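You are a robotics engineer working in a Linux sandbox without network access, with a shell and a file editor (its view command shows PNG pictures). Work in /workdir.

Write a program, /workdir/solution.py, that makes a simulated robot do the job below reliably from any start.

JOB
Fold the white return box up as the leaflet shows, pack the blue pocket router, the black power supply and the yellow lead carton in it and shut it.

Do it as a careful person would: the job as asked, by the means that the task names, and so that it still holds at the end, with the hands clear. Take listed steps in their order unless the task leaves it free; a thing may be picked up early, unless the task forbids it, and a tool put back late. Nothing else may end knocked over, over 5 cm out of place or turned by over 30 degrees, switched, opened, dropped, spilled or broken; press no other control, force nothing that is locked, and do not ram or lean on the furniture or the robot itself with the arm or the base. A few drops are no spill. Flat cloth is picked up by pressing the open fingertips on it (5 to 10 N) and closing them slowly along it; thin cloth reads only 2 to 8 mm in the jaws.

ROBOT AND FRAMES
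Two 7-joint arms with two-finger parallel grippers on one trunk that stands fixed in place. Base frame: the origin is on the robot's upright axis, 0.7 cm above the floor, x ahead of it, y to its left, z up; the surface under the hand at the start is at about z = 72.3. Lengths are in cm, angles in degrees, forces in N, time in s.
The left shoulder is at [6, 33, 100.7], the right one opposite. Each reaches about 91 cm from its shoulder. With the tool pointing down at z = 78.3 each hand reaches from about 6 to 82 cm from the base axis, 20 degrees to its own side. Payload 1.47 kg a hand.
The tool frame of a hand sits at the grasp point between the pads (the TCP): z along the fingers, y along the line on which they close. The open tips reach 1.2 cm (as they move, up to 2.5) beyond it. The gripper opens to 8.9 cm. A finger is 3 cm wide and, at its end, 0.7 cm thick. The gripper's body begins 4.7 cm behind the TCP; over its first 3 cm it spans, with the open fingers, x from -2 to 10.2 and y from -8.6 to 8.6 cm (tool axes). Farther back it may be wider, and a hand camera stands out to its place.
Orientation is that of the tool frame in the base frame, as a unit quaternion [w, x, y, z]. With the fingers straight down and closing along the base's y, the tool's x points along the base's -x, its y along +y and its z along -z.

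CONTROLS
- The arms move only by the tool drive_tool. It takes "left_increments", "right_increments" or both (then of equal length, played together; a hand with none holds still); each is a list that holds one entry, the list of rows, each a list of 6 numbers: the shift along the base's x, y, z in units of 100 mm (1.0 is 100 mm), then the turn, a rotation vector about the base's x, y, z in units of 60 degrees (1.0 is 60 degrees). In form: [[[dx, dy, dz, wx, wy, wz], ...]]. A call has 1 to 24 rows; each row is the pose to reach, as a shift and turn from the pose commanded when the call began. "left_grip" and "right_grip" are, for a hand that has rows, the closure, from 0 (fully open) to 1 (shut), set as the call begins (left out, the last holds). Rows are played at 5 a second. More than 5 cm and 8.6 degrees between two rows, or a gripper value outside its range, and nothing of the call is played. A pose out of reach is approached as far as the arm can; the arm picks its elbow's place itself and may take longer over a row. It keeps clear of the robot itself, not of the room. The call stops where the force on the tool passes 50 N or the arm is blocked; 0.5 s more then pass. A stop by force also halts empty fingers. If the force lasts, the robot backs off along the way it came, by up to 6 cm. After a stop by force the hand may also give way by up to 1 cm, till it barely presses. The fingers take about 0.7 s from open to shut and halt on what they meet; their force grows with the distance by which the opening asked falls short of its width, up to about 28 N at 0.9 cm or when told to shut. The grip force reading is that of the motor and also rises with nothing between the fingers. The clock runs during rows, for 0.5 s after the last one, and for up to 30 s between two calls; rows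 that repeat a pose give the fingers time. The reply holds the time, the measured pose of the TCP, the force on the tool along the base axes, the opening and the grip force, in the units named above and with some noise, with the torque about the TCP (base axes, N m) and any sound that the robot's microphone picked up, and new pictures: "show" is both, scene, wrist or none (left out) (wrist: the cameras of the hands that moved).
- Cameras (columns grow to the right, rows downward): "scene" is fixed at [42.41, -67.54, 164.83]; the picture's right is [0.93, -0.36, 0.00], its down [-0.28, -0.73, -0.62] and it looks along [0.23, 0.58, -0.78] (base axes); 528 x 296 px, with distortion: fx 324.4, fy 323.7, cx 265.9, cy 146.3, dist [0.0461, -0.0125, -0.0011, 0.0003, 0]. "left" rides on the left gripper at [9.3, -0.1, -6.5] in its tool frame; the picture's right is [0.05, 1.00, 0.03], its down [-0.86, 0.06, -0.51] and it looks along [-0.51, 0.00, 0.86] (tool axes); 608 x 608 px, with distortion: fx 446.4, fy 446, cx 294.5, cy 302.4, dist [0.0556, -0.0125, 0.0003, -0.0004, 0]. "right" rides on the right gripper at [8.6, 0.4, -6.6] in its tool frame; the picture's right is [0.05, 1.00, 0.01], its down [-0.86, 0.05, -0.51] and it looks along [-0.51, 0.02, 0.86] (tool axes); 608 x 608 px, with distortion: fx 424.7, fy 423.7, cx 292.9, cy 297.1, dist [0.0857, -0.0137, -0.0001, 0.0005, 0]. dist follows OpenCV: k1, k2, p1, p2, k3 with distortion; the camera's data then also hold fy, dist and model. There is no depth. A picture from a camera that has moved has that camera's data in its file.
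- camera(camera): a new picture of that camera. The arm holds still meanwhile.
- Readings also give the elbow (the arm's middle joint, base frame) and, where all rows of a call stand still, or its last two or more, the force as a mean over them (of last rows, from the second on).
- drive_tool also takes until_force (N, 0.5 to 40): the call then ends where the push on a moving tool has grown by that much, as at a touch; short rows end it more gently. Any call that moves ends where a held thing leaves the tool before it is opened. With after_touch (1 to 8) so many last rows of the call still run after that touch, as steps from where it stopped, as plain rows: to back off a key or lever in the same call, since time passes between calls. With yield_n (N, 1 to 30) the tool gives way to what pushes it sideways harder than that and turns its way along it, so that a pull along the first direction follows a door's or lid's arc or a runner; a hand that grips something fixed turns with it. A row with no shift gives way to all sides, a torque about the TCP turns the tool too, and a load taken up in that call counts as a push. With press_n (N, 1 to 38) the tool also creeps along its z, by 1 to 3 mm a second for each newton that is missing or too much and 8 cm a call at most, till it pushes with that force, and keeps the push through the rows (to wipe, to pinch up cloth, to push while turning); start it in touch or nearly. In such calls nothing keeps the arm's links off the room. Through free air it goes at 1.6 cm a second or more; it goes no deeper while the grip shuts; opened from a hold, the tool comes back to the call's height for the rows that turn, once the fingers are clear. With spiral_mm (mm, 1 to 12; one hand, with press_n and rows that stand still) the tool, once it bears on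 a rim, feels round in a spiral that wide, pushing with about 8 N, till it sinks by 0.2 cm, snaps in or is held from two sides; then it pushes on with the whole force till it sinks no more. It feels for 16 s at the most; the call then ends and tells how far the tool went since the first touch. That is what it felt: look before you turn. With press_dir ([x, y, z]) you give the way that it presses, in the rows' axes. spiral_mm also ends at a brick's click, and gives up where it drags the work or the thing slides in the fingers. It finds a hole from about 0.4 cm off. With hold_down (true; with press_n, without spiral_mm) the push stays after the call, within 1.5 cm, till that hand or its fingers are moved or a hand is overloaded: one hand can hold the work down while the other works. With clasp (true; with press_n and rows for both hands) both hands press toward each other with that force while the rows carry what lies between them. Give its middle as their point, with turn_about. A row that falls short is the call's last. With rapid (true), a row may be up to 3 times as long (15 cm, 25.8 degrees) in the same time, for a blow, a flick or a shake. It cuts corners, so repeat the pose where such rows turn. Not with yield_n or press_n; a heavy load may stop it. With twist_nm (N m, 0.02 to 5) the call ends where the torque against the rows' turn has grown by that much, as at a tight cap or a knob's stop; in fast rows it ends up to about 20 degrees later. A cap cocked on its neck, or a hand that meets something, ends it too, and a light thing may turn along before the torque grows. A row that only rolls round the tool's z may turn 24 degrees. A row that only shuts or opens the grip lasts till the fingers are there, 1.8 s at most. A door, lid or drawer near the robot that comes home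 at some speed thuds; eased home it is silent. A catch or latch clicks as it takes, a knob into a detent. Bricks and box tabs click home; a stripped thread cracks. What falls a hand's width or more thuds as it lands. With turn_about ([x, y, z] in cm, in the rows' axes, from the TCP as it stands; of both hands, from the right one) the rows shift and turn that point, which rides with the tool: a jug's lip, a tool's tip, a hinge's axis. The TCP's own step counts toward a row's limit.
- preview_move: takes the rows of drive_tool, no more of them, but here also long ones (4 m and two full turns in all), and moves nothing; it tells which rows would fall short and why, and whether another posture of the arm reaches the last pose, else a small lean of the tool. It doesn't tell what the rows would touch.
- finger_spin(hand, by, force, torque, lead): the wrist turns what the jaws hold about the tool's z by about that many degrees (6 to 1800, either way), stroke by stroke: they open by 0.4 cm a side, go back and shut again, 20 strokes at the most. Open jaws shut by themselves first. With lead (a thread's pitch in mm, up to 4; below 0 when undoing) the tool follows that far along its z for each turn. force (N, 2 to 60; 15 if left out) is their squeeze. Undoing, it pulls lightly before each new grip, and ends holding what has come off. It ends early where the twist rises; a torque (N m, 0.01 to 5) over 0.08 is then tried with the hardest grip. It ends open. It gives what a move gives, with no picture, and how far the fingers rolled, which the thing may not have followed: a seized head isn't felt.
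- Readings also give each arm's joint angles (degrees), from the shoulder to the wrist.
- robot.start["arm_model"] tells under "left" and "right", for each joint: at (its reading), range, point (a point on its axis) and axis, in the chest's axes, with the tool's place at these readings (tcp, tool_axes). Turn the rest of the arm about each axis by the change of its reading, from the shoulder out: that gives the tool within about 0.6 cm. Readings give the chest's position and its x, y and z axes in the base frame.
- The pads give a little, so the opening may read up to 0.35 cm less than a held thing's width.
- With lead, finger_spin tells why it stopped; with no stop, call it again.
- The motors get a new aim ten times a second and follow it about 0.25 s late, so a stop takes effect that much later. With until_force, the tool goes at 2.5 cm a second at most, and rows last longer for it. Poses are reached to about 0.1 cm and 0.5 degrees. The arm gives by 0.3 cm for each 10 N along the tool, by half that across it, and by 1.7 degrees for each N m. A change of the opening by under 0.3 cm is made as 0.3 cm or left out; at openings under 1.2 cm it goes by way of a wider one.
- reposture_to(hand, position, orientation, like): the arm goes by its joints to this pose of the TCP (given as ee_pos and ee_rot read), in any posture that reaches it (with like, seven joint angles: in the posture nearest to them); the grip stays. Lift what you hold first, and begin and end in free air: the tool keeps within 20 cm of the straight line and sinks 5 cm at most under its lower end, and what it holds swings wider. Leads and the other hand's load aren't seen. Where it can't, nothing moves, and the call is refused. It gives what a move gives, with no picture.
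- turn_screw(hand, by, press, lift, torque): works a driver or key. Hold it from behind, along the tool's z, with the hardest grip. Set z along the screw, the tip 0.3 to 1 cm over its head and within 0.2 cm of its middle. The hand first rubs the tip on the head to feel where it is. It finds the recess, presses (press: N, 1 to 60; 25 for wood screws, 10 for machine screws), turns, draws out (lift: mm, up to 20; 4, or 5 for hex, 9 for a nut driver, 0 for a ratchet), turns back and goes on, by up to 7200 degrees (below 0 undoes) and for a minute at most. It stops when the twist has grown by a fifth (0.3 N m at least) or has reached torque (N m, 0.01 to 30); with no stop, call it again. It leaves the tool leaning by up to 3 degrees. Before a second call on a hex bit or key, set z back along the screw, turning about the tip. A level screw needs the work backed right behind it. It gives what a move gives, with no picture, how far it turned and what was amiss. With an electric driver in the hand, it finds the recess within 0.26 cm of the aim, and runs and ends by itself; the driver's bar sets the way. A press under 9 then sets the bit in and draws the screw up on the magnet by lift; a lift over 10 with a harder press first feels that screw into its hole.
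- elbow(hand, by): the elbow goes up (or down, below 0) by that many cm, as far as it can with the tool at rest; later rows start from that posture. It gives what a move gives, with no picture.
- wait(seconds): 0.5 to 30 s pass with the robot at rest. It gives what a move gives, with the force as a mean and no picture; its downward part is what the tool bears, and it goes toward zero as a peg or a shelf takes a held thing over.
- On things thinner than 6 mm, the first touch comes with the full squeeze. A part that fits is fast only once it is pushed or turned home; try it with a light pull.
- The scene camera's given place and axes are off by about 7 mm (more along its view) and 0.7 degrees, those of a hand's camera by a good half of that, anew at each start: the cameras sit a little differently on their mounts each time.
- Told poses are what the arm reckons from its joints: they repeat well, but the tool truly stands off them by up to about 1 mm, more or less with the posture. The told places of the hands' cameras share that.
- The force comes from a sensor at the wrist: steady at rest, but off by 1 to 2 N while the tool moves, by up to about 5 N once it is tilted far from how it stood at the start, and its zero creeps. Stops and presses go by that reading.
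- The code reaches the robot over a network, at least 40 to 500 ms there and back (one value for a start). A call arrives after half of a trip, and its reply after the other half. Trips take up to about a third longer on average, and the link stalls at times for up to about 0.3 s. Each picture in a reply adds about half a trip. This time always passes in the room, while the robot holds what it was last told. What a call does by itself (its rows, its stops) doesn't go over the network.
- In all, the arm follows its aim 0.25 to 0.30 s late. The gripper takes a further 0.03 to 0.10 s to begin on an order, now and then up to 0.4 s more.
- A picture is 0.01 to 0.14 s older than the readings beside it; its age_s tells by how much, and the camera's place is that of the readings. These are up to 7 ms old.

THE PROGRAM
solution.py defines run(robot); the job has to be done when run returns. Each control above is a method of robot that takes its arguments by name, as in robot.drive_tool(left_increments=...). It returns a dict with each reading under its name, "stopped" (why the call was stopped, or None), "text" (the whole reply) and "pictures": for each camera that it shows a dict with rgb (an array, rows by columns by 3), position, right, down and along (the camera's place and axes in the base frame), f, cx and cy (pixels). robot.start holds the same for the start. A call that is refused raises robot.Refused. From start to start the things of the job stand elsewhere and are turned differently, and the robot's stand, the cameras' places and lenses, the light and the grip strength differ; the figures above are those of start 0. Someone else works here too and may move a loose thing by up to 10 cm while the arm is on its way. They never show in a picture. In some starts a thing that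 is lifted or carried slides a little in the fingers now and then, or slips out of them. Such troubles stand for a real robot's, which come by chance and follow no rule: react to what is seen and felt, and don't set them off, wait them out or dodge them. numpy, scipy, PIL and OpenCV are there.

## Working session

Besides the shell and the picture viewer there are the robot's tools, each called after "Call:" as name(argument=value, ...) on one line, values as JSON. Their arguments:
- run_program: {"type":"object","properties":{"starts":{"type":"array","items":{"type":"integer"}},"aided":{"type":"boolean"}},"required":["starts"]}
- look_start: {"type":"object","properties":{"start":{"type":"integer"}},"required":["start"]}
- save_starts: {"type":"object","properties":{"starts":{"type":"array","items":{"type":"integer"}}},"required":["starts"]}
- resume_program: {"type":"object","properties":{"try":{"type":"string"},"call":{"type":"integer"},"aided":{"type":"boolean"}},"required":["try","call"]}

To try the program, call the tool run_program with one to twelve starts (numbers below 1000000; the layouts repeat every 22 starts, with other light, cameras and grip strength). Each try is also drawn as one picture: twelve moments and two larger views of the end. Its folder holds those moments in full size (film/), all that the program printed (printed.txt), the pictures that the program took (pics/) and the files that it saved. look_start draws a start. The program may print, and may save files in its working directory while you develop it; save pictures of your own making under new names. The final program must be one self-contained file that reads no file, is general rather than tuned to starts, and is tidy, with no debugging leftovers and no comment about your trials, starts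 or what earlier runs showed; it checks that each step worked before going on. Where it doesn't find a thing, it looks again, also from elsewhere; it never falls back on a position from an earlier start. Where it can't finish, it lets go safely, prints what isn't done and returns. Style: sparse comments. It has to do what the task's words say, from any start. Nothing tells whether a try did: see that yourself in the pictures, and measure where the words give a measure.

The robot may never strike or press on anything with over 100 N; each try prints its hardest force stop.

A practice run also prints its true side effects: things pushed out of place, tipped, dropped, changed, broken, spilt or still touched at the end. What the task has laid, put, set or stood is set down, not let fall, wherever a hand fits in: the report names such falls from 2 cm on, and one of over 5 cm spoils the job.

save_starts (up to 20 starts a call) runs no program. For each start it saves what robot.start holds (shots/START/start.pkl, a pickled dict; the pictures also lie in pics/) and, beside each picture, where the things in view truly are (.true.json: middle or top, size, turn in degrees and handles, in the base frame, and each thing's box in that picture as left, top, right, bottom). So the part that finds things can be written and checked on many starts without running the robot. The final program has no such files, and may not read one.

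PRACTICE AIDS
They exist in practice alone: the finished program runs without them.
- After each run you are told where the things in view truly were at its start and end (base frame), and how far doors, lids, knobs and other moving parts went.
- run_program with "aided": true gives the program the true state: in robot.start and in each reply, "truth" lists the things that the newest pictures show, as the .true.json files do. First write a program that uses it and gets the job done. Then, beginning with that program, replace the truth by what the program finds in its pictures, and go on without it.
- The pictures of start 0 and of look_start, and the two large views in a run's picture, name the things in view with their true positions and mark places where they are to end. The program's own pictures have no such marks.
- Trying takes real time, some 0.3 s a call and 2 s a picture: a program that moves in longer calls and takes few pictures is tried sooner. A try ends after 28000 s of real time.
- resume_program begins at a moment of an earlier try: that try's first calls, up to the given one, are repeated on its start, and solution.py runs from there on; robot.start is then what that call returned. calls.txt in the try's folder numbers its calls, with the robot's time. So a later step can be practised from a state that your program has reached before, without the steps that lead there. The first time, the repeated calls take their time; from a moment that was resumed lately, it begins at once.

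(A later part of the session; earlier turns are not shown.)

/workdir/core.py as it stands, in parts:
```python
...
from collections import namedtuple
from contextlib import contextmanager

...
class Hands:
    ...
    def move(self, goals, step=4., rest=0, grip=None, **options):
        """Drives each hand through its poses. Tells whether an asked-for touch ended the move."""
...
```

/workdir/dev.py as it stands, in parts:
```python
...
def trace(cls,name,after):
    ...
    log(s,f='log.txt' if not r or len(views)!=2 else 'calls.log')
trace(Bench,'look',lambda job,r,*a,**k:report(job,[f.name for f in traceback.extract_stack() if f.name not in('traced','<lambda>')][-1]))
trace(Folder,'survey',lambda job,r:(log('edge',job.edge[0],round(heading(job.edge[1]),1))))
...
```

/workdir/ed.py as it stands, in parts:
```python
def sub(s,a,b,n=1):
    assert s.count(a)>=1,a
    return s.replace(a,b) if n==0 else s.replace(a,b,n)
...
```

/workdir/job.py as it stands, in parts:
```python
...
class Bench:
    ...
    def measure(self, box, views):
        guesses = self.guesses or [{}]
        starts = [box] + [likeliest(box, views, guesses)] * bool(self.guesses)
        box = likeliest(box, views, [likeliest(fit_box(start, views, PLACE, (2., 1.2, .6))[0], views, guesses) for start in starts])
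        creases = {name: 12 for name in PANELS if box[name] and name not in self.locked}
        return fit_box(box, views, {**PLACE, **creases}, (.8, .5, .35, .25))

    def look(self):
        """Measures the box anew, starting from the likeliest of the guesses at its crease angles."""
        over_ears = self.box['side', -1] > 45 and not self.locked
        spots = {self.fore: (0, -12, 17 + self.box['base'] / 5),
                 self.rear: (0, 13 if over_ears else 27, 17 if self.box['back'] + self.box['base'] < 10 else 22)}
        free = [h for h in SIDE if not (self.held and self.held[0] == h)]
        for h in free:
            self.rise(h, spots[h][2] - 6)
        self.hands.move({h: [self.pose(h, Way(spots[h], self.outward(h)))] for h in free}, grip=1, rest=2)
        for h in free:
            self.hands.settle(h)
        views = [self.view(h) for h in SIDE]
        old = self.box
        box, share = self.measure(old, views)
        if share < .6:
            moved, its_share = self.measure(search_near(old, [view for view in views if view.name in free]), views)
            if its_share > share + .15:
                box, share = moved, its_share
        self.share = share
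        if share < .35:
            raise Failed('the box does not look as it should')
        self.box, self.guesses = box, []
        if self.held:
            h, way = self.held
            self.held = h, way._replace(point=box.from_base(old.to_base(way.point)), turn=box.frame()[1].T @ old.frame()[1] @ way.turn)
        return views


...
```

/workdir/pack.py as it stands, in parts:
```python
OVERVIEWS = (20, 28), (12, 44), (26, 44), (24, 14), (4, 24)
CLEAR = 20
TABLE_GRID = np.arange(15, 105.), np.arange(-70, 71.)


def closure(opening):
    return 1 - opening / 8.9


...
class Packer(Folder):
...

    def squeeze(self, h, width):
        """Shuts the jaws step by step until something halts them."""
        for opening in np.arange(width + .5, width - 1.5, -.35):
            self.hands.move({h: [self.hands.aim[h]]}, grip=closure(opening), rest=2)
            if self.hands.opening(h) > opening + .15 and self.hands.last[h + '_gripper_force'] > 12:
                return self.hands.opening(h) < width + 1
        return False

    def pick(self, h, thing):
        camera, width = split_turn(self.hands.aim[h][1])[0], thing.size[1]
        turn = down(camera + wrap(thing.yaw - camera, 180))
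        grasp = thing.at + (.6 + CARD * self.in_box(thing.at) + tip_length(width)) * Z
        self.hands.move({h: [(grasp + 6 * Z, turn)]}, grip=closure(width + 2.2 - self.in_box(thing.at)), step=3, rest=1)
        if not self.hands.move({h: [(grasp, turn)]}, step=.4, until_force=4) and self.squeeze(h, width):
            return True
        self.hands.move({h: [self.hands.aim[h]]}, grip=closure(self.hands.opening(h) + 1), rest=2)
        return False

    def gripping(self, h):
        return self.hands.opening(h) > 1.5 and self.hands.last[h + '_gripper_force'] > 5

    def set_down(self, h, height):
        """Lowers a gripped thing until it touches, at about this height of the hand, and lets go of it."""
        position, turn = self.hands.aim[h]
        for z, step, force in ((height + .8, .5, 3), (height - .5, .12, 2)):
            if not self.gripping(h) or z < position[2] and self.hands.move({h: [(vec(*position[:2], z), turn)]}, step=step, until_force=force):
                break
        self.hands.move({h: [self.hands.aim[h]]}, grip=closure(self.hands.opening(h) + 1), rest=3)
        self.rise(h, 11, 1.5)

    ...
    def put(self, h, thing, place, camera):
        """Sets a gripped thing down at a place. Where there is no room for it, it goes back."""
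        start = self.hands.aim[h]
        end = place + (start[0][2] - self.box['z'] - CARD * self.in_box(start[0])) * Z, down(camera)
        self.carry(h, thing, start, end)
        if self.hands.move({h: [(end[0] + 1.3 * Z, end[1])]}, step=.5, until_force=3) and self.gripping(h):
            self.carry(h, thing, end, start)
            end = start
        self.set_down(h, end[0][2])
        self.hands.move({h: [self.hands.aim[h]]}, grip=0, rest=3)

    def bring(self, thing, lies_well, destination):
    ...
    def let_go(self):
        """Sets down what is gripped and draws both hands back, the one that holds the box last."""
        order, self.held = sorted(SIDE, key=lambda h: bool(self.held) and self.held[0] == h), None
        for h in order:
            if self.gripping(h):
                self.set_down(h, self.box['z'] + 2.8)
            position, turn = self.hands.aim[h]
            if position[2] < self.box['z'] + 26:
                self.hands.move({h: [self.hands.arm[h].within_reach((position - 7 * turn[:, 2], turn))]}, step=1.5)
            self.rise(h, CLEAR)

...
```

```bash
cd /workdir && cat vision.py
```

```text
def mirrored(half):
    return half + [(-u, v) for u, v in reversed(half)]


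def box_panels():
    """The flat blank as name: (parent, point on the crease, way out from it, outline)."""
    panels = {
        'base': (None, (0, 8.15), (0, -1), mirrored([(10.15, -8.15), (10.15, 8.15)])),
        'front': ('base', (0, -8.15), (0, -1), mirrored([(10.3, -12.85), (10.3, -8.15)])),
        'top': ('front', (0, -12.85), (0, -1), mirrored([(9.85, -13.55), (9.85, -12.85)])),
        'inner': ('top', (0, -13.55), (0, -1), mirrored([(9.85, -18.05), (9.85, -13.55)])),
        'back': (None, (0, 8.15), (0, 1), mirrored([(10.15, 8.15), (10.15, 12.85)])),
        'lid': ('back', (0, 12.85), (0, 1), mirrored([(9.7, 12.85), (9.7, 28.15)])),
        'flap': ('lid', (0, 28.15), (0, 1), mirrored([(9.15, 28.15), (8., 32.)]))}
    for s in (1, -1):
        for name, parent, crease, out, outline in (
                ('side', 'base', (10.15, 0), (1, 0), [(10.15, -7.7), (14.85, -7.7), (14.85, 7.85), (10.15, 7.85)]),
                ('front ear', ('side', s), (0, -7.7), (0, -1),
                 [(10.45, -13.87), (13.6, -13.87), (14.66, -11.9), (14.66, -7.7), (10.45, -7.7)]),
                ('back ear', ('side', s), (0, 7.85), (0, 1),
                 [(10.45, 7.85), (14.66, 7.85), (14.66, 11.3), (13.6, 13.2), (10.45, 13.2)]),
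                ('wing', 'lid', (9.7, 0), (1, 0),
                 [(9.7, 13.4), (10.45, 13.5), (11.3, 14.1), (12.05, 14.9), (12.85, 16.2), (13.6, 17.7), (13.6, 26.), (9.7, 27.5)]),
                ('tab', 'inner', (0, -18.05), (0, -1), [(4.2, -18.35), (7., -18.35), (7.3, -18.05), (3.9, -18.05)])):
            panels[name, s] = parent, (s * crease[0], crease[1]), (s * out[0], out[1]), [(s * u, v) for u, v in outline[::s]]
    return {name: (parent, vec(*crease, .15), vec(*out, 0), np.array([(u, v, .15) for u, v in outline]))
            for name, (parent, crease, out, outline) in panels.items()}


PANELS = box_panels()


def edge_points(outline, spacing=.5):
    """Points along a flat outline, with the outward direction at each."""
    points, outward = [], []
    for a, b in zip(outline, np.roll(outline, -1, 0)):
        n = int(norm(b - a) / spacing)
        for t in (np.arange(n) + .5) / max(n, 1):
            points.append(a + t * (b - a))
            outward.append(np.cross(b - a, Z) / norm(b - a))
    return np.array(points), np.array(outward)


def within(outline, points, margin=0.):
    """Which points lie in a convex, anticlockwise outline."""
    d = (np.roll(outline, -1, 0) - outline)[:, :2]
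    n = d[:, ::-1] * [1, -1] / np.linalg.norm(d, axis=1)[:, None]
    return (points[..., :2] @ n.T - (outline[:, :2] * n).sum(1) < margin).all(-1)


EDGES = [edge_points(panel[3]) for panel in PANELS.values()]
EDGE_PANEL = np.concatenate([np.full(len(e[0]), i) for i, e in enumerate(EDGES)])
EDGE_POINT, EDGE_OUT = (np.concatenate(part) for part in zip(*EDGES))


def on_crease(name, points):
    creases = [(crease, out) for other, (parent, crease, out, _) in PANELS.items() if name in (other, parent)]
    return np.any([abs((points - crease) @ out) < .01 for crease, out in creases], 0)


EDGE_CUT = ~np.concatenate([on_crease(name, e[0]) for name, e in zip(PANELS, EDGES)])


class Box(dict):
    """Place (x, y, z, yaw) and crease angles. Its frame has u away from the robot and v toward the lid."""

    def __missing__(self, key):
        return 0.

    def changed(self, values):
        return Box({**self, **values})

    def frame(self):
        c, s = cs(self['yaw'])
        m = np.sign(s) or 1
        return vec(self['x'], self['y'], self['z']), np.array([[m * s, c, 0], [-m * c, s, 0], [0, 0, 1]])

    def to_base(self, p):
        origin, axes = self.frame()
        return origin + np.asarray(p, float) @ axes.T

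    def from_base(self, p):
        origin, axes = self.frame()
        return (p - origin) @ axes

    def apart(self, other):
        return max(norm(self.to_base(v * Y) - other.to_base(v * Y)) for v in (-10, 25))

    def placements(self):
        placed = {None: self.frame()}
        for name, (parent, crease, out, _) in PANELS.items():
            t, R = placed[parent]
            if self[name]:
                Q = rot((out[1], -out[0], 0), self[name])
                t, R = t + R @ (crease - Q @ crease), R @ Q
            placed[name] = t, R
        return tuple(np.array(part) for part in zip(*[placed[name] for name in PANELS]))

    def rim(self):
        t, R = (part[EDGE_PANEL] for part in self.placements())
        return t + np.einsum('nij,nj->ni', R, EDGE_POINT)

    def height(self):
        return self.rim()[:, 2].max() - self['z']

    def passing_height(self, point):
        """How high a thing must be carried at this point for it and the hand to clear the box."""
        x, y, z = (self.rim() - vec(*point[:2], self['z'])).T
        return max(3.3, *(1.1 * z + 1.3 - 2 * np.maximum(np.hypot(x, y) - 9, 0)))

    def first_hit(self, eye, points):
        """Where each ray from the eye first meets the card, as a share of the way to its point."""
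        first = np.full(len(points), np.inf)
        for t, R, panel in zip(*self.placements(), PANELS.values()):
            e, d = (eye - t) @ R, (points - eye) @ R
            share = (.15 + .15 * np.sign(e[2] - .15) - e[2]) / np.where(abs(d[:, 2]) < 1e-9, 1e-9, d[:, 2])
            hit = (share > 0) & within(panel[3], e + share[:, None] * d, .02)
            first = np.minimum(first, np.where(hit, share, np.inf))
        return first


class View:
    """One picture. Its mount holds the correction of that camera's place and turn, shared by all its views."""

    def __init__(self, name, picture, mount, pose=None, opening=0.):
        self.name, self.data, self.mount = name, picture, mount
        self.axes = np.array([picture['right'], picture['down'], picture['along']]).T
        self.rgb = cv2.GaussianBlur(picture['rgb'].astype('f4'), (0, 0), .8) + 4
        self.light = self.rgb @ np.float32([.1, .2, .7])
        self.clear = np.zeros(self.light.shape, 'f4')
        self.clear[3:-3, 3:-3] = 1
        if pose is not None:
            self.hide_fingers(pose, opening / 2)

    def hide_fingers(self, pose, gap):
        slabs = [(2.7, gap - .3, gap + 1.6, 1.9), (-1.2, gap - .3, gap + 2., 2.),
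                 (-2.4, gap - 2, gap + 4.5, 2.4), (-4.7, -.1, gap + 7, 2.6)]
        for s in (1, -1):
            for pair in zip(slabs, slabs[1:]):
                corners = [(x, s * y, z) for z, y0, y1, half in pair for y in (y0, y1) for x in (half, -half)]
                pixels = self.project(pose[0] + np.array(corners) @ pose[1].T)
                cv2.fillConvexPoly(self.clear, cv2.convexHull(np.int32(pixels)), 0)

    def eye(self):
        return self.data['position'] + self.axes @ self.mount[:3]

    def turned_axes(self):
        return self.axes @ from_rotvec(np.radians(self.mount[3:]))

    def project(self, points):
        c = self.data
        d = (points - self.eye()) @ self.turned_axes()
        x, y = (d[..., i] / np.maximum(d[..., 2], .1) for i in (0, 1))
        r2 = np.minimum(x * x + y * y, 2)
        k1, k2, p1, p2, k3 = c.get('dist', np.zeros(5))
        g = 1 + r2 * (k1 + r2 * (k2 + r2 * k3))
        return np.stack([c['f'] * (x * g + 2 * p1 * x * y + p2 * (r2 + 2 * x * x)) + c['cx'],
                         c.get('fy', c['f']) * (y * g + p1 * (r2 + 2 * y * y) + 2 * p2 * x * y) + c['cy']], -1)

    def sample(self, image, pixels):
        pixels = np.clip(pixels, -9, 9999).astype('f4')
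        return cv2.remap(image, pixels[..., 0], pixels[..., 1], cv2.INTER_LINEAR, borderMode=cv2.BORDER_REPLICATE)

    def plan(self, points):
        """The colours on a grid of points, and where they can be seen."""
        pixels = self.project(points)
        return self.sample(self.rgb, pixels), self.sample(self.clear, pixels) > .99

    def find_edges(self, image, pixels, normals, reach):
        """Where the image falls most steeply along each normal, and by what share of its level."""
        steps = np.arange(-int(reach.max()) - 2, int(reach.max()) + 3)
        lines = pixels[:, None] + steps[:, None] * normals[:, None]
        profile = self.sample(image, lines)
        fall = profile[:, :-2] - profile[:, 2:]
        off = abs(steps[1:-1]) / reach[:, None]
        clear = ((self.sample(self.clear, lines)[:, 1:-1] > .99) | (off > 1)).all(1)
        rows, best = np.arange(len(fall)), np.clip(np.argmax(fall * (1 - .5 * off ** 2) * (off <= 1), 1), 1, fall.shape[1] - 2)
        a, b, c = (fall[rows, best + k] for k in (-1, 0, 1))
        shift = steps[1:-1][best] + np.clip(.5 * (c - a) / np.maximum(2 * b - a - c, 1e-6), -1, 1)
        return pixels + shift[:, None] * normals, b / profile[rows, best] * ((b >= a) & (b >= c)), clear


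def grid(xs, ys, z):
    return np.stack(np.broadcast_arrays(xs[:, None], ys[None], z), -1)


def evened_gradient(image, scale):
    """The gradient, with strong and faint edges made alike."""
    g = np.stack(np.gradient(cv2.GaussianBlur(image, (0, 0), .8)), -1)
    size = np.linalg.norm(g, axis=-1, keepdims=True)
    return g * size / (size ** 2 + scale ** 2)


def slopes(views, points, feature, scale):
    """The mean over the views of a feature's gradient on the table."""
    total, count = 0, 0
    for view in views:
        rgb, seen = view.plan(points)
        seen = cv2.erode(np.uint8(seen), np.ones((5, 5)))[..., None]
        total, count = total + seen * evened_gradient(feature(np.log(rgb)), scale), count + seen
    return np.float32(total / np.maximum(count, 1))


def search_blank(views, z):
    """The flat blank's rough place: where its outline best meets edges from light to dark."""
    xs, ys = np.arange(0, 112, .5), np.arange(-80, 80, .5)
    field = cv2.GaussianBlur(slopes(views, grid(xs, ys, z + .3), lambda c: c[..., 2], .06), (0, 0), 2)[::2, ::2]
    outer = ~np.any([within(panel[3], EDGE_POINT + 1.2 * EDGE_OUT, .3) for panel in PANELS.values()], 0)
    points, outward = EDGE_POINT[outer][::2] - 7 * Y, EDGE_OUT[outer][::2]
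    best = -np.inf, None
    for yaw in np.arange(-178.5, 180, 3):
        R = rot(Z, yaw - 90)
        score = -sum(field[30 + i:82 + i, 30 + j:130 + j] @ n[:2]
                     for (i, j, _), n in zip(np.int32(np.round(points @ R.T)), np.float32(outward @ R.T)))
        i, j = np.unravel_index(score.argmax(), score.shape)
        if score[i, j] > best[0]:
            x, y, _ = vec(30 + i, j - 50, 0) - 7 * R @ Y
            best = score[i, j], Box(x=x, y=y, z=z, yaw=yaw)
    return best[1]


def visible_edges(box, view):
    """The box's outline and the dark cut edges of its raised panels, as they should appear in the picture."""
    t, R = (part[EDGE_PANEL] for part in box.placements())
    eye = view.eye()
    facing = np.einsum('ni,ni->n', eye - t, R[:, :, 2]) - .15
    local = EDGE_POINT + .15 * np.sign(facing)[:, None] * Z
    points, out = t + np.einsum('nij,nj->ni', R, local), np.einsum('nij,nj->ni', R, EDGE_OUT)
    distance = np.linalg.norm(points - eye, axis=1)
    along = np.cross(R[:, :, 2], out)
    across = np.cross(along, points - eye)
    across *= (np.sign(np.einsum('ni,ni->n', across, out)) / np.linalg.norm(across, axis=1))[:, None]
    use = box.first_hit(eye, points) > 1 - .4 / distance
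    outline = np.all([np.isinf(box.first_hit(eye, points + beyond * across)) for beyond in (.3, .7)], 0)
    dark = EDGE_CUT & (np.einsum('ni,ni->n', eye - points, out) / distance > .5) & (points[:, 2] > box['z'] + 1.5)
    use &= dark | (outline & (abs(facing) / distance > .1))
    pixels = view.project(points)
    use &= view.sample(view.clear, pixels[None])[0] > .99
    pixels, points = pixels[use], points[use]
    normals = (view.project(points + .1 * along[use]) - pixels)[:, ::-1] * [1, -1]
    sense = np.sign(((view.project(points + .1 * across[use]) - pixels) * normals).sum(1))
    normals *= (sense / np.linalg.norm(normals, axis=1))[:, None]
    return dict(panel=EDGE_PANEL[use], local=local[use], distance=distance[use], points=points, pixels=pixels, normals=normals,
                telling=(.5 + .5 * EDGE_CUT + 1.5 * dark)[use])


def match_outline(box, view, reach):
    """Pairs the box's edges with edges in the picture."""
    edges = visible_edges(box, view)
    if not len(edges['panel']):
        return None
    reach = np.maximum(3, reach * view.data['f'] / edges['distance'])
    edges['found'], edges['strength'], clear = view.find_edges(view.light, edges['pixels'], edges['normals'], reach)
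    edges['weight'] = np.clip(edges['strength'] / .06 - .5, 0, 1)
    return {key: values[clear] for key, values in edges.items()}


def search_near(box, views):
    """The rough place of a box that has been pushed aside."""
    shifts = grid(np.arange(-11, 12.), np.arange(-11, 12.), 0).reshape(-1, 1, 3)
    boxes = [box.changed({'yaw': box['yaw'] + turn}) for turn in range(-24, 25, 3)]
    scores = np.zeros((len(boxes), len(shifts)))
    for view in views:
        field = cv2.GaussianBlur(evened_gradient(np.log(view.light), .02) * view.clear[..., None], (0, 0), 8)
        for score, turned in zip(scores, boxes):
            edges = visible_edges(turned, view)
            if len(edges['panel']):
                score -= (view.sample(field, view.project(edges['points'] + shifts)) * edges['normals'][:, ::-1]).sum((1, 2))
    i, j = np.unravel_index(scores.argmax(), scores.shape)
    return boxes[i].changed({'x': box['x'] + shifts[j, 0, 0], 'y': box['y'] + shifts[j, 0, 1]})


def misfit(box, view, match):
    t, R = (part[match['panel']] for part in box.placements())
    return ((view.project(t + np.einsum('nij,nj->ni', R, match['local'])) - match['found']) * match['normals']).sum(1)


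def robust_step(residuals, x, weight, spread, scale):
    """One Gauss-Newton step that discounts outliers; spread tells how far each unknown may be from zero."""
    r = residuals(x)
    J = np.array([(residuals(x + d) - r) / .01 for d in np.eye(len(x)) * .01]).T
    step = np.zeros(len(x))
    for _ in range(5):
        w = weight / (1 + ((r + J @ step) / scale) ** 2) ** 2 / (2 * scale) ** 2
        step = -np.linalg.solve(J.T @ (w[:, None] * J) + np.diag(spread ** -2.), J.T @ (w * r) + x / spread ** 2)
    return x + step


def fit_box(box, views, free, reaches=(1.5, 1., .6, .4, .25), calibrate=False):
    """Fits the free values (name: spread) to the views. Also gives the share of the outline that was found."""
    mounts = list({view.name: view.mount for view in views}.values()) if calibrate else []
    spread = np.array(list(free.values()) + [.4] * 6 * len(mounts))
    x = np.concatenate([np.zeros(len(free))] + mounts)

    def apply(x):
        for mount, values in zip(mounts, x[len(free):].reshape(-1, 6)):
            mount[:] = values
        return box.changed({name: box[name] + d for name, d in zip(free, x)})

    def residuals(x):
        now = apply(x)
        return np.concatenate([misfit(now, view, match) for view, match in matches])

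    for reach in reaches:
        matches = [(view, match_outline(apply(x), view, reach)) for view in views]
        matches = [(view, match) for view, match in matches if match]
        if sum(len(match['panel']) for _, match in matches) < 30:
            return box, 0.
        weight = np.concatenate([match['weight'] for _, match in matches])
        x = robust_step(residuals, x, weight, spread, max(1.5, 8 * reach))
    return apply(x), float(np.mean((abs(residuals(x)) < 2) * weight))


def support(box, views, reach=.35):
    """How well the views bear a box out: edges found, less edges missed."""
    matches = [match_outline(box, view, reach) for view in views]
    return sum(match['telling'] @ (np.clip(match['strength'] / .2, 0, 1) - .5) for match in matches if match)


def likeliest(box, views, options):
    return max((box.changed(option) for option in options), key=lambda other: support(other, views))


def on_blank(box, points, margin):
    return np.any([within(panel[3], box.from_base(points), margin) for panel in PANELS.values()], 0)


def find_table_edge(views, box):
    """The line at which the colour round the blank begins in all views alike: a point on it and the way in."""
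    xs, ys = np.arange(5, 75, .4), np.arange(-60, 60, .4)
    points = grid(xs, ys, box['z'])
    bare = ~on_blank(box, points, .5)
    table = bare & on_blank(box, points, 7) & (points[..., 0] > box['x'] - 8)
    starts, slants = np.arange(10, box['x'] - 6, .2), np.arange(-.3, .3, .004)
    rows = np.clip(np.round((starts[:, None, None] + slants[:, None] * ys - xs[0]) / .4), 0, len(xs) - 1).astype(int)
    score = 0
    for view in views:
        rgb, seen = view.plan(points)
        if (table & seen).any():
            tint = np.log(rgb) @ np.float32([[1, 0, 0], [-1, 1, .15], [0, -1, 0]])
            unlike = np.clip(np.linalg.norm(tint - np.median(tint[table & seen], 0), axis=-1), .06, .35)
            rise = evened_gradient(-unlike, .03)[..., 0] * cv2.erode(np.uint8(seen & bare), np.ones((5, 5)))
            score = score + np.sqrt(np.maximum(rise[rows, np.arange(len(ys))].sum(-1), 0))
    i, j = np.unravel_index(score.argmax(), score.shape)
    return vec(starts[i], 0, box['z']), vec(1, -slants[j], 0) / np.hypot(1, slants[j])


class Thing:
    """A thing to pack: its rough size, the colour cues that tell it (with their least values), and its place in the box."""

    def __init__(self, name, length, width, cues, slot, across):
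        self.name, self.usual, self.cues, self.slot, self.across = name, vec(length, width), cues, slot, across
        self.at, self.yaw, self.size = None, 0., self.usual

    def outline(self):
        corners = np.array([(a, b, 0) for a in (-.5, 0, .5) for b in (-.5, 0, .5)]) * (*self.size, 0)
        return self.at + corners @ rot(Z, self.yaw).T


def blue(r, g, b):
    return b - r


def yellow(r, g, b):
    return 1.3 * g - b


def orange(r, g, b):
    return 4 * r - 2.5 * g - 3 * np.maximum(.55 - g + b, 0)


def black(r, g, b):
    return -np.maximum(r, b) - 2 * np.maximum(r - b, 0)


def glossy_black(r, g, b):
    return np.maximum(-np.maximum(r, b) - 1.5, 0) - 2 * np.maximum(r - b, 0)


def things_to_pack():
    return [Thing('blue pocket router', 8.2, 5.6, {blue: .25}, (-4.6, .3), False),
            Thing('black power supply', 5.6, 4., {black: .7, glossy_black: -.2}, (3.6, -2.5), True),
            Thing('yellow lead carton', 9., 4.5, {yellow: .25, orange: .3}, (3.55, 3.1), True)]


def blobs(like, least, usable, seen, area):
    """Patches of about this area that stand out from their surroundings, each with how clearly it does."""
    disc = cv2.getStructuringElement(cv2.MORPH_ELLIPSE, (7, 7))
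    for level in least + np.arange(-.5, 1., .08):
        mask = cv2.morphologyEx(np.uint8((like > level) & usable), cv2.MORPH_OPEN, np.ones((3, 3)))
        for contour in cv2.findContours(mask, cv2.RETR_LIST, cv2.CHAIN_APPROX_SIMPLE)[0]:
            if not .6 < cv2.contourArea(contour) / area < 2.3:
                continue
            blob = cv2.morphologyEx(cv2.drawContours(0 * mask, [contour], 0, 1, -1), cv2.MORPH_OPEN, disc)
            near = cv2.dilate(blob, disc)
            ring = (cv2.dilate(near, disc, iterations=2) > near) & usable
            if blob.any() and ring.any() and seen[near > 0].all():
                inside, outside = np.median(like[blob > 0]), np.median(like[ring])
                if inside > least and inside - outside > .18:
                    yield blob > 0, min(inside - outside, .8) - .5 * abs((level - outside) / (inside - outside) - .45)


def spot_thing(view, white, thing, edge, around=None):
    """The best match for a thing in one view, as (merit, place, yaw, size), or None."""
    step, (corner, inward) = .2, edge
    z = corner[2] + 1.1
    middle, half = ((58, 0), (40, 72)) if around is None else (around, (20, 20))
    points = grid(*[np.arange(m - h, m + h, step) for m, h in zip(middle, half)], z)
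    rgb, seen = view.plan(points)
    usable = seen & ((points - corner) @ inward > -3.5)
    matches = []
    for cue, least in thing.cues.items():
        like = cv2.morphologyEx(np.float32(cue(*cv2.split(np.log(rgb / white)))), cv2.MORPH_CLOSE, np.ones((3, 3)))
        for blob, clearness in blobs(like, least, usable, seen, thing.usual.prod() / step ** 2):
            centre, size, yaw = cv2.minAreaRect(np.float32(points[blob][:, :2]))
            filled = blob.sum() * step ** 2 / np.prod(np.add(size, step))
            ray = (vec(*centre, z) - view.eye()) @ rot(Z, yaw)
            size = np.add(size, step / 2) - 1.8 * abs(ray[:2] / ray[2])
            if size[0] < size[1]:
                size, yaw = size[::-1], yaw + 90
            error = abs(np.log(np.maximum(size, .1) / thing.usual)).max()
            if filled > .75 and error < .25 and (centre - corner[:2]) @ inward[:2] > 0:
                matches.append((filled - 2 * error + clearness, vec(*centre, corner[2]), yaw, size))
    return max(matches, key=lambda match: match[0], default=None)


def wood_seen(view, white, points, edge):
    """Where on a grid this view shows bare table."""
    rgb, seen = view.plan(points)
    warmth = np.log(rgb[..., 0] / white[0]) - np.log(rgb[..., 2] / white[2])
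    depth = (points - edge[0]) @ edge[1]
    sample = seen & (depth > 2) & (depth < 30) & (warmth > .15)
    return seen & (warmth > .55 * np.median(warmth[sample])) if sample.any() else sample


def card_colour(view, box):
    rgb, seen = view.plan(box.to_base(grid(np.arange(-8, 8.), np.arange(-16, 30.), .3)))
    return rgb[seen]
```

```bash
cd /workdir && ./C 069_start110 32 48 260; sed -n 36,42p runs/069_start110/calls.txt | cut -c1-300; cat M; cat L
```

```text
33 pick:1382 B[-5.36 34.91 6.54][.1 -.2 .] g0.28 w6.4 .0 
34 pick:1383 B[-5.38 34.95 .5][-.2 .1 -.1] w6.4 .0 
35 squeeze:1373 B[-5.37 34.95 .5][-.1 -. -.1] g0.47 w4.68 .1 
36 squeeze:1373 B[-5.37 34.95 .5][-.1 -. -.] g0.51 w4.39 .1 
37 squeeze:1373 B[-5.37 34.95 .5][-. .1 -.] g0.55 w4.0 .0 
38 squeeze:1373 B[-5.37 34.95 .51][-. -. .] g0.59 w3.76 1.9 {stopped: stopped in row 3 (right hand): the held thing left the tool; the commanded pose is now the measured }
39 let_go:1507 B[-5.35 34.92 7.5][.2 -.3 -.7] w3.76 1.7 
40 rise:733 B[-5.34 34.97 20.07][-.1 . -.6] w3.76 1.9 
41 look:774 F[-.03 -11.99 16.98][.4 .4 .1] g1.00 w0.0 23.1 B[-.04 27. 16.98][.1 -.1 .] g1.00 w3.76 25.4 
43 carry_out t73 q0.89 (63.9,-1.4,-95.8) err[.01 .05 .04]0.06
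44 travel:1328 F[-21.33 -33.38 25.55][-. .3 .1] 
45 travel:1330 B[-5.41 34.95 10.55][-.1 .2 -.2] g0.00 w8.88 .0 {heard: thud}
47 rise:733 B[-5.43 34.96 20.03][-.3 . -.2] w8.88 .1 
48 seen_in_place:1342 B[-13.49 35.29 20.01][-.2 -.1 -.2] w8.88 .1 
36 63.6 s drive_tool
37 64.8 s drive_tool
38 66.6 s drive_tool
39 68.2 s drive_tool
40 70.1 s drive_tool
41 72.9 s drive_tool
42 73.0 s camera
#!/usr/bin/env python3
"short digest of a run's log"
import sys,glob,re
p=sys.argv[1] if len(sys.argv)>1 else sorted(glob.glob('/workdir/runs/*'))[-1].split('/')[-1][:3]
for d in sorted(glob.glob(f'/workdir/runs/{p}'+('' if '_' in p else '*'))):
    out=[]; last=None; lp=None
    for l in open(d+'/log.txt'):
        l=re.sub(r'\s+',' ',l.strip()).replace("'",'')
        m=re.match(r'(\d+) (\w+) t\d+ q([\d.]+) \((.*?)\)( err\[(.*?)\][-\d.]*)?(.*)',l)
        if m:
            n,tag,q,pos,_,err,rest=m.groups(); P=[float(x) for x in pos.split(',')]; t=''
            if lp is None or max(abs(a-b) for a,b in zip(P,lp))>.6: t+=f' ({pos})'; lp=P
            if float(q)<.66: t+=' q'+q[1:]
            if err and max(abs(float(x)) for x in err.split())>.2: t+=f' err[{err}]'
            for nm,a,b in re.findall(r'([a-z]+[+-]?) (-?\d+)(?:/(-?\d+))?',rest):
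                main=(tag,nm[:4]) in (('fold_sides','side'),('fold_ear','fear'),('fold_ear','bear'),('fold_wings','wing')) or nm in('front','top','back','lid','flap','base') and (tag!='hold' or nm=='base')
                off=b and abs(int(a)-int(b))>4 and nm!='back'
                if main or off: t+=f' {nm} {a}'+(f'/{b}' if off else '')
            if t: out.append((f'| {n} {tag}' if tag!=last else f'; {n}')+t); last=tag
        elif re.match(r'\d+ (blue|black|yello) True',l):
            e=re.search(r'err\[(.*?)\] (-?\d+)',l)
            if e and (max(abs(float(x)) for x in e[1].split())>1.15 or abs(int(e[2]))>6): out.append('\n '+l+'\n')
        elif re.match(r'\d+ (lifted|raised|pressed|tucked|tipped|upright)',l):
            out.append('{'+' '.join(l.split()[:2])+' '+' '.join(' '.join(x) for x in re.findall(r'(front|top|inner|back|lid) (-?\d+)',l))+'}')
        elif 'heard: click' in l: out.append('CLICK'*l.count('click,')+'CLICK')
        else: out.append('\n '+l[:210]+'\n')
    print('##',d.split('/')[-1],re.sub(r'\n\s*\n','\n',' '.join(out)))
#!/bin/bash
# ./L [runprefix] [file]
cd /workdir; p=${1:-$(ls runs | tail -1 | cut -c1-3)}
for d in runs/$p*; do echo "## $d $(tail -1 $d/calls.txt | cut -c1-40)"; cat $d/${2:-log.txt} | sed "s/'//g; s/array//g; s/  */ /g; s/\[ /[/g; s/ \]/]/g; s/\([ [-]\)0\./\1./g"; done
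```

```bash
cd /workdir && cp job.py job_069.py && cp pack.py pack_069.py && cat ed.py && python3 - <<'E'
from ed import *
import re
sub('core.py',"from contextlib import contextmanager","from contextlib import contextmanager, suppress")
sub('pack.py','''    def squeeze(self, h, width):
        """Shuts the jaws step by step until something halts them."""
        for opening in np.arange(width + .5, width - 1.5, -.35):
            self.hands.move({h: [self.hands.aim[h]]}, grip=closure(opening), rest=2)
''','''    def set_jaws(self, h, opening):
        # A thing that turns square between the jaws can stop the call as if it had left them.
        with suppress(Failed):
            self.hands.move({h: [self.hands.aim[h]]}, grip=closure(opening), rest=2)

    def squeeze(self, h, width):
        """Shuts the jaws step by step until something halts them."""
        for opening in np.arange(width + .5, width - 1.5, -.35):
            self.set_jaws(h, opening)
''')
sub('pack.py','''        self.hands.move({h: [self.hands.aim[h]]}, grip=closure(self.hands.opening(h) + 1), rest=2)
        return False

    def gripping(self, h):
        return self.hands.opening(h) > 1.5 and self.hands.last[h + '_gripper_force'] > 5
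''','''        self.set_jaws(h, self.hands.opening(h) + 1)
        return False

    def half_open(self, h):
        return 1.5 < self.hands.opening(h) < 7

    def gripping(self, h):
        """A stop leaves the jaws slack, so slack jaws are first shut a little."""
        if self.half_open(h) and self.hands.last[h + '_gripper_force'] <= 5:
            self.set_jaws(h, self.hands.opening(h) - .35)
        return self.half_open(h) and self.hands.last[h + '_gripper_force'] > 5
''')
sub('pack.py','''        self.hands.move({h: [self.hands.aim[h]]}, grip=closure(self.hands.opening(h) + 1), rest=3)
''','''        self.set_jaws(h, self.hands.opening(h) + 1)
''')
sub('pack.py','''        self.hands.move({h: [self.hands.aim[h]]}, grip=0, rest=3)
''','''        self.set_jaws(h, OPEN)
''')
sub('pack.py','''            if self.gripping(h):
                self.set_down(h, self.box['z'] + 2.8)''','''            if self.half_open(h):
                self.set_down(h, self.box['z'] + 2.8)''')
sub('pack.py','''CLEAR = 20
''','''CLEAR = 20
OPEN = 8.9
''')
sub('pack.py','return 1 - opening / 8.9','return 1 - opening / OPEN')
s=open('job.py').read()
s=re.sub(r'^ *peek\(.*\)\n','',s,flags=re.M).replace("        self.share = share\n","")
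open('job.py','w').write(s)
# dev: recover the share from measure()
sub('dev.py',"trace(Bench,'look',","trace(Bench,'measure',lambda job,r,*a:vars(job).update(share=r[1]))\ntrace(Bench,'look',")
E
./B dev && grep -n "peek" job.py pack.py; python3 -m pyflakes solution.py 2>&1 | head
```

```text
def sub(s,a,b,n=1):
    assert s.count(a)>=1,a
    return s.replace(a,b) if n==0 else s.replace(a,b,n)
def between(s,a,b,new):
    i=s.index(a); j=s.index(b,i+1) if b else len(s)
    return s[:i]+new+s[j:]
job.py:373:        peek(self,'lifted')
job.py:384:            peek(self,'pressed')
job.py:402:                peek(self)
job.py:411:        peek(self,'tucked')
job.py:438:                    peek(self,'raised')
job.py:462:        peek(self,'tipped',self.rear)
job.py:487:            peek(self,'upright')
job.py:575:            peek(self)
python3.13: No module named pyflakesTraceback (most recent call last):
  File "<stdin>", line 3, in <module>
  File "/workdir/ed.py", line 2, in sub
    assert s.count(a)>=1,a
           ^^^^^^^^^^^^^
AssertionError: from contextlib import contextmanager
```

```bash
cd /workdir && cat >> ed.py <<'E'
def fsub(f,a,b):
    s=open(f).read(); assert s.count(a)==1,(s.count(a),a); open(f,'w').write(s.replace(a,b))
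E
python3 - <<'E'
from ed import fsub as sub
import re
sub('core.py',"from contextlib import contextmanager","from contextlib import contextmanager, suppress")
sub('pack.py','''    def squeeze(self, h, width):
        """Shuts the jaws step by step until something halts them."""
        for opening in np.arange(width + .5, width - 1.5, -.35):
            self.hands.move({h: [self.hands.aim[h]]}, grip=closure(opening), rest=2)
''','''    def set_jaws(self, h, opening):
        # The call can stop as if a thing had left the jaws while they only brush it.
        with suppress(Failed):
            self.hands.move({h: [self.hands.aim[h]]}, grip=closure(opening), rest=2)

    def squeeze(self, h, width):
        """Shuts the jaws step by step until something halts them."""
        for opening in np.arange(width + .5, width - 1.5, -.35):
            self.set_jaws(h, opening)
''')
sub('pack.py','''        self.hands.move({h: [self.hands.aim[h]]}, grip=closure(self.hands.opening(h) + 1), rest=2)
        return False

    def gripping(self, h):
        return self.hands.opening(h) > 1.5 and self.hands.last[h + '_gripper_force'] > 5
''','''        self.set_jaws(h, self.hands.opening(h) + 1)
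        return False

    def half_open(self, h):
        return 1.5 < self.hands.opening(h) < 7

    def gripping(self, h):
        """A stop leaves the jaws slack, so slack jaws are first shut a little."""
        if self.half_open(h) and self.hands.last[h + '_gripper_force'] <= 5:
            self.set_jaws(h, self.hands.opening(h) - .35)
        return self.half_open(h) and self.hands.last[h + '_gripper_force'] > 5
''')
sub('pack.py','''        self.hands.move({h: [self.hands.aim[h]]}, grip=closure(self.hands.opening(h) + 1), rest=3)
''','''        self.set_jaws(h, self.hands.opening(h) + 1)
''')
sub('pack.py','''        self.hands.move({h: [self.hands.aim[h]]}, grip=0, rest=3)
''','''        self.set_jaws(h, OPEN)
''')
sub('pack.py','''            if self.gripping(h):
                self.set_down(h, self.box['z'] + 2.8)''','''            if self.half_open(h):
                self.set_down(h, self.box['z'] + 2.8)''')
sub('pack.py','''CLEAR = 20
''','''CLEAR = 20
OPEN = 8.9
''')
sub('pack.py','return 1 - opening / 8.9','return 1 - opening / OPEN')
s=open('job.py').read()
s=re.sub(r'^ *peek\(.*\)\n','',s,flags=re.M).replace("        self.share = share\n","")
open('job.py','w').write(s)
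sub('dev.py',"trace(Bench,'look',","trace(Bench,'measure',lambda job,r,*a:vars(job).update(share=r[1]))\ntrace(Bench,'look',")
E
./B dev && grep -n "peek" job.py pack.py; grep -c peek solution.py
```

```text
1
```

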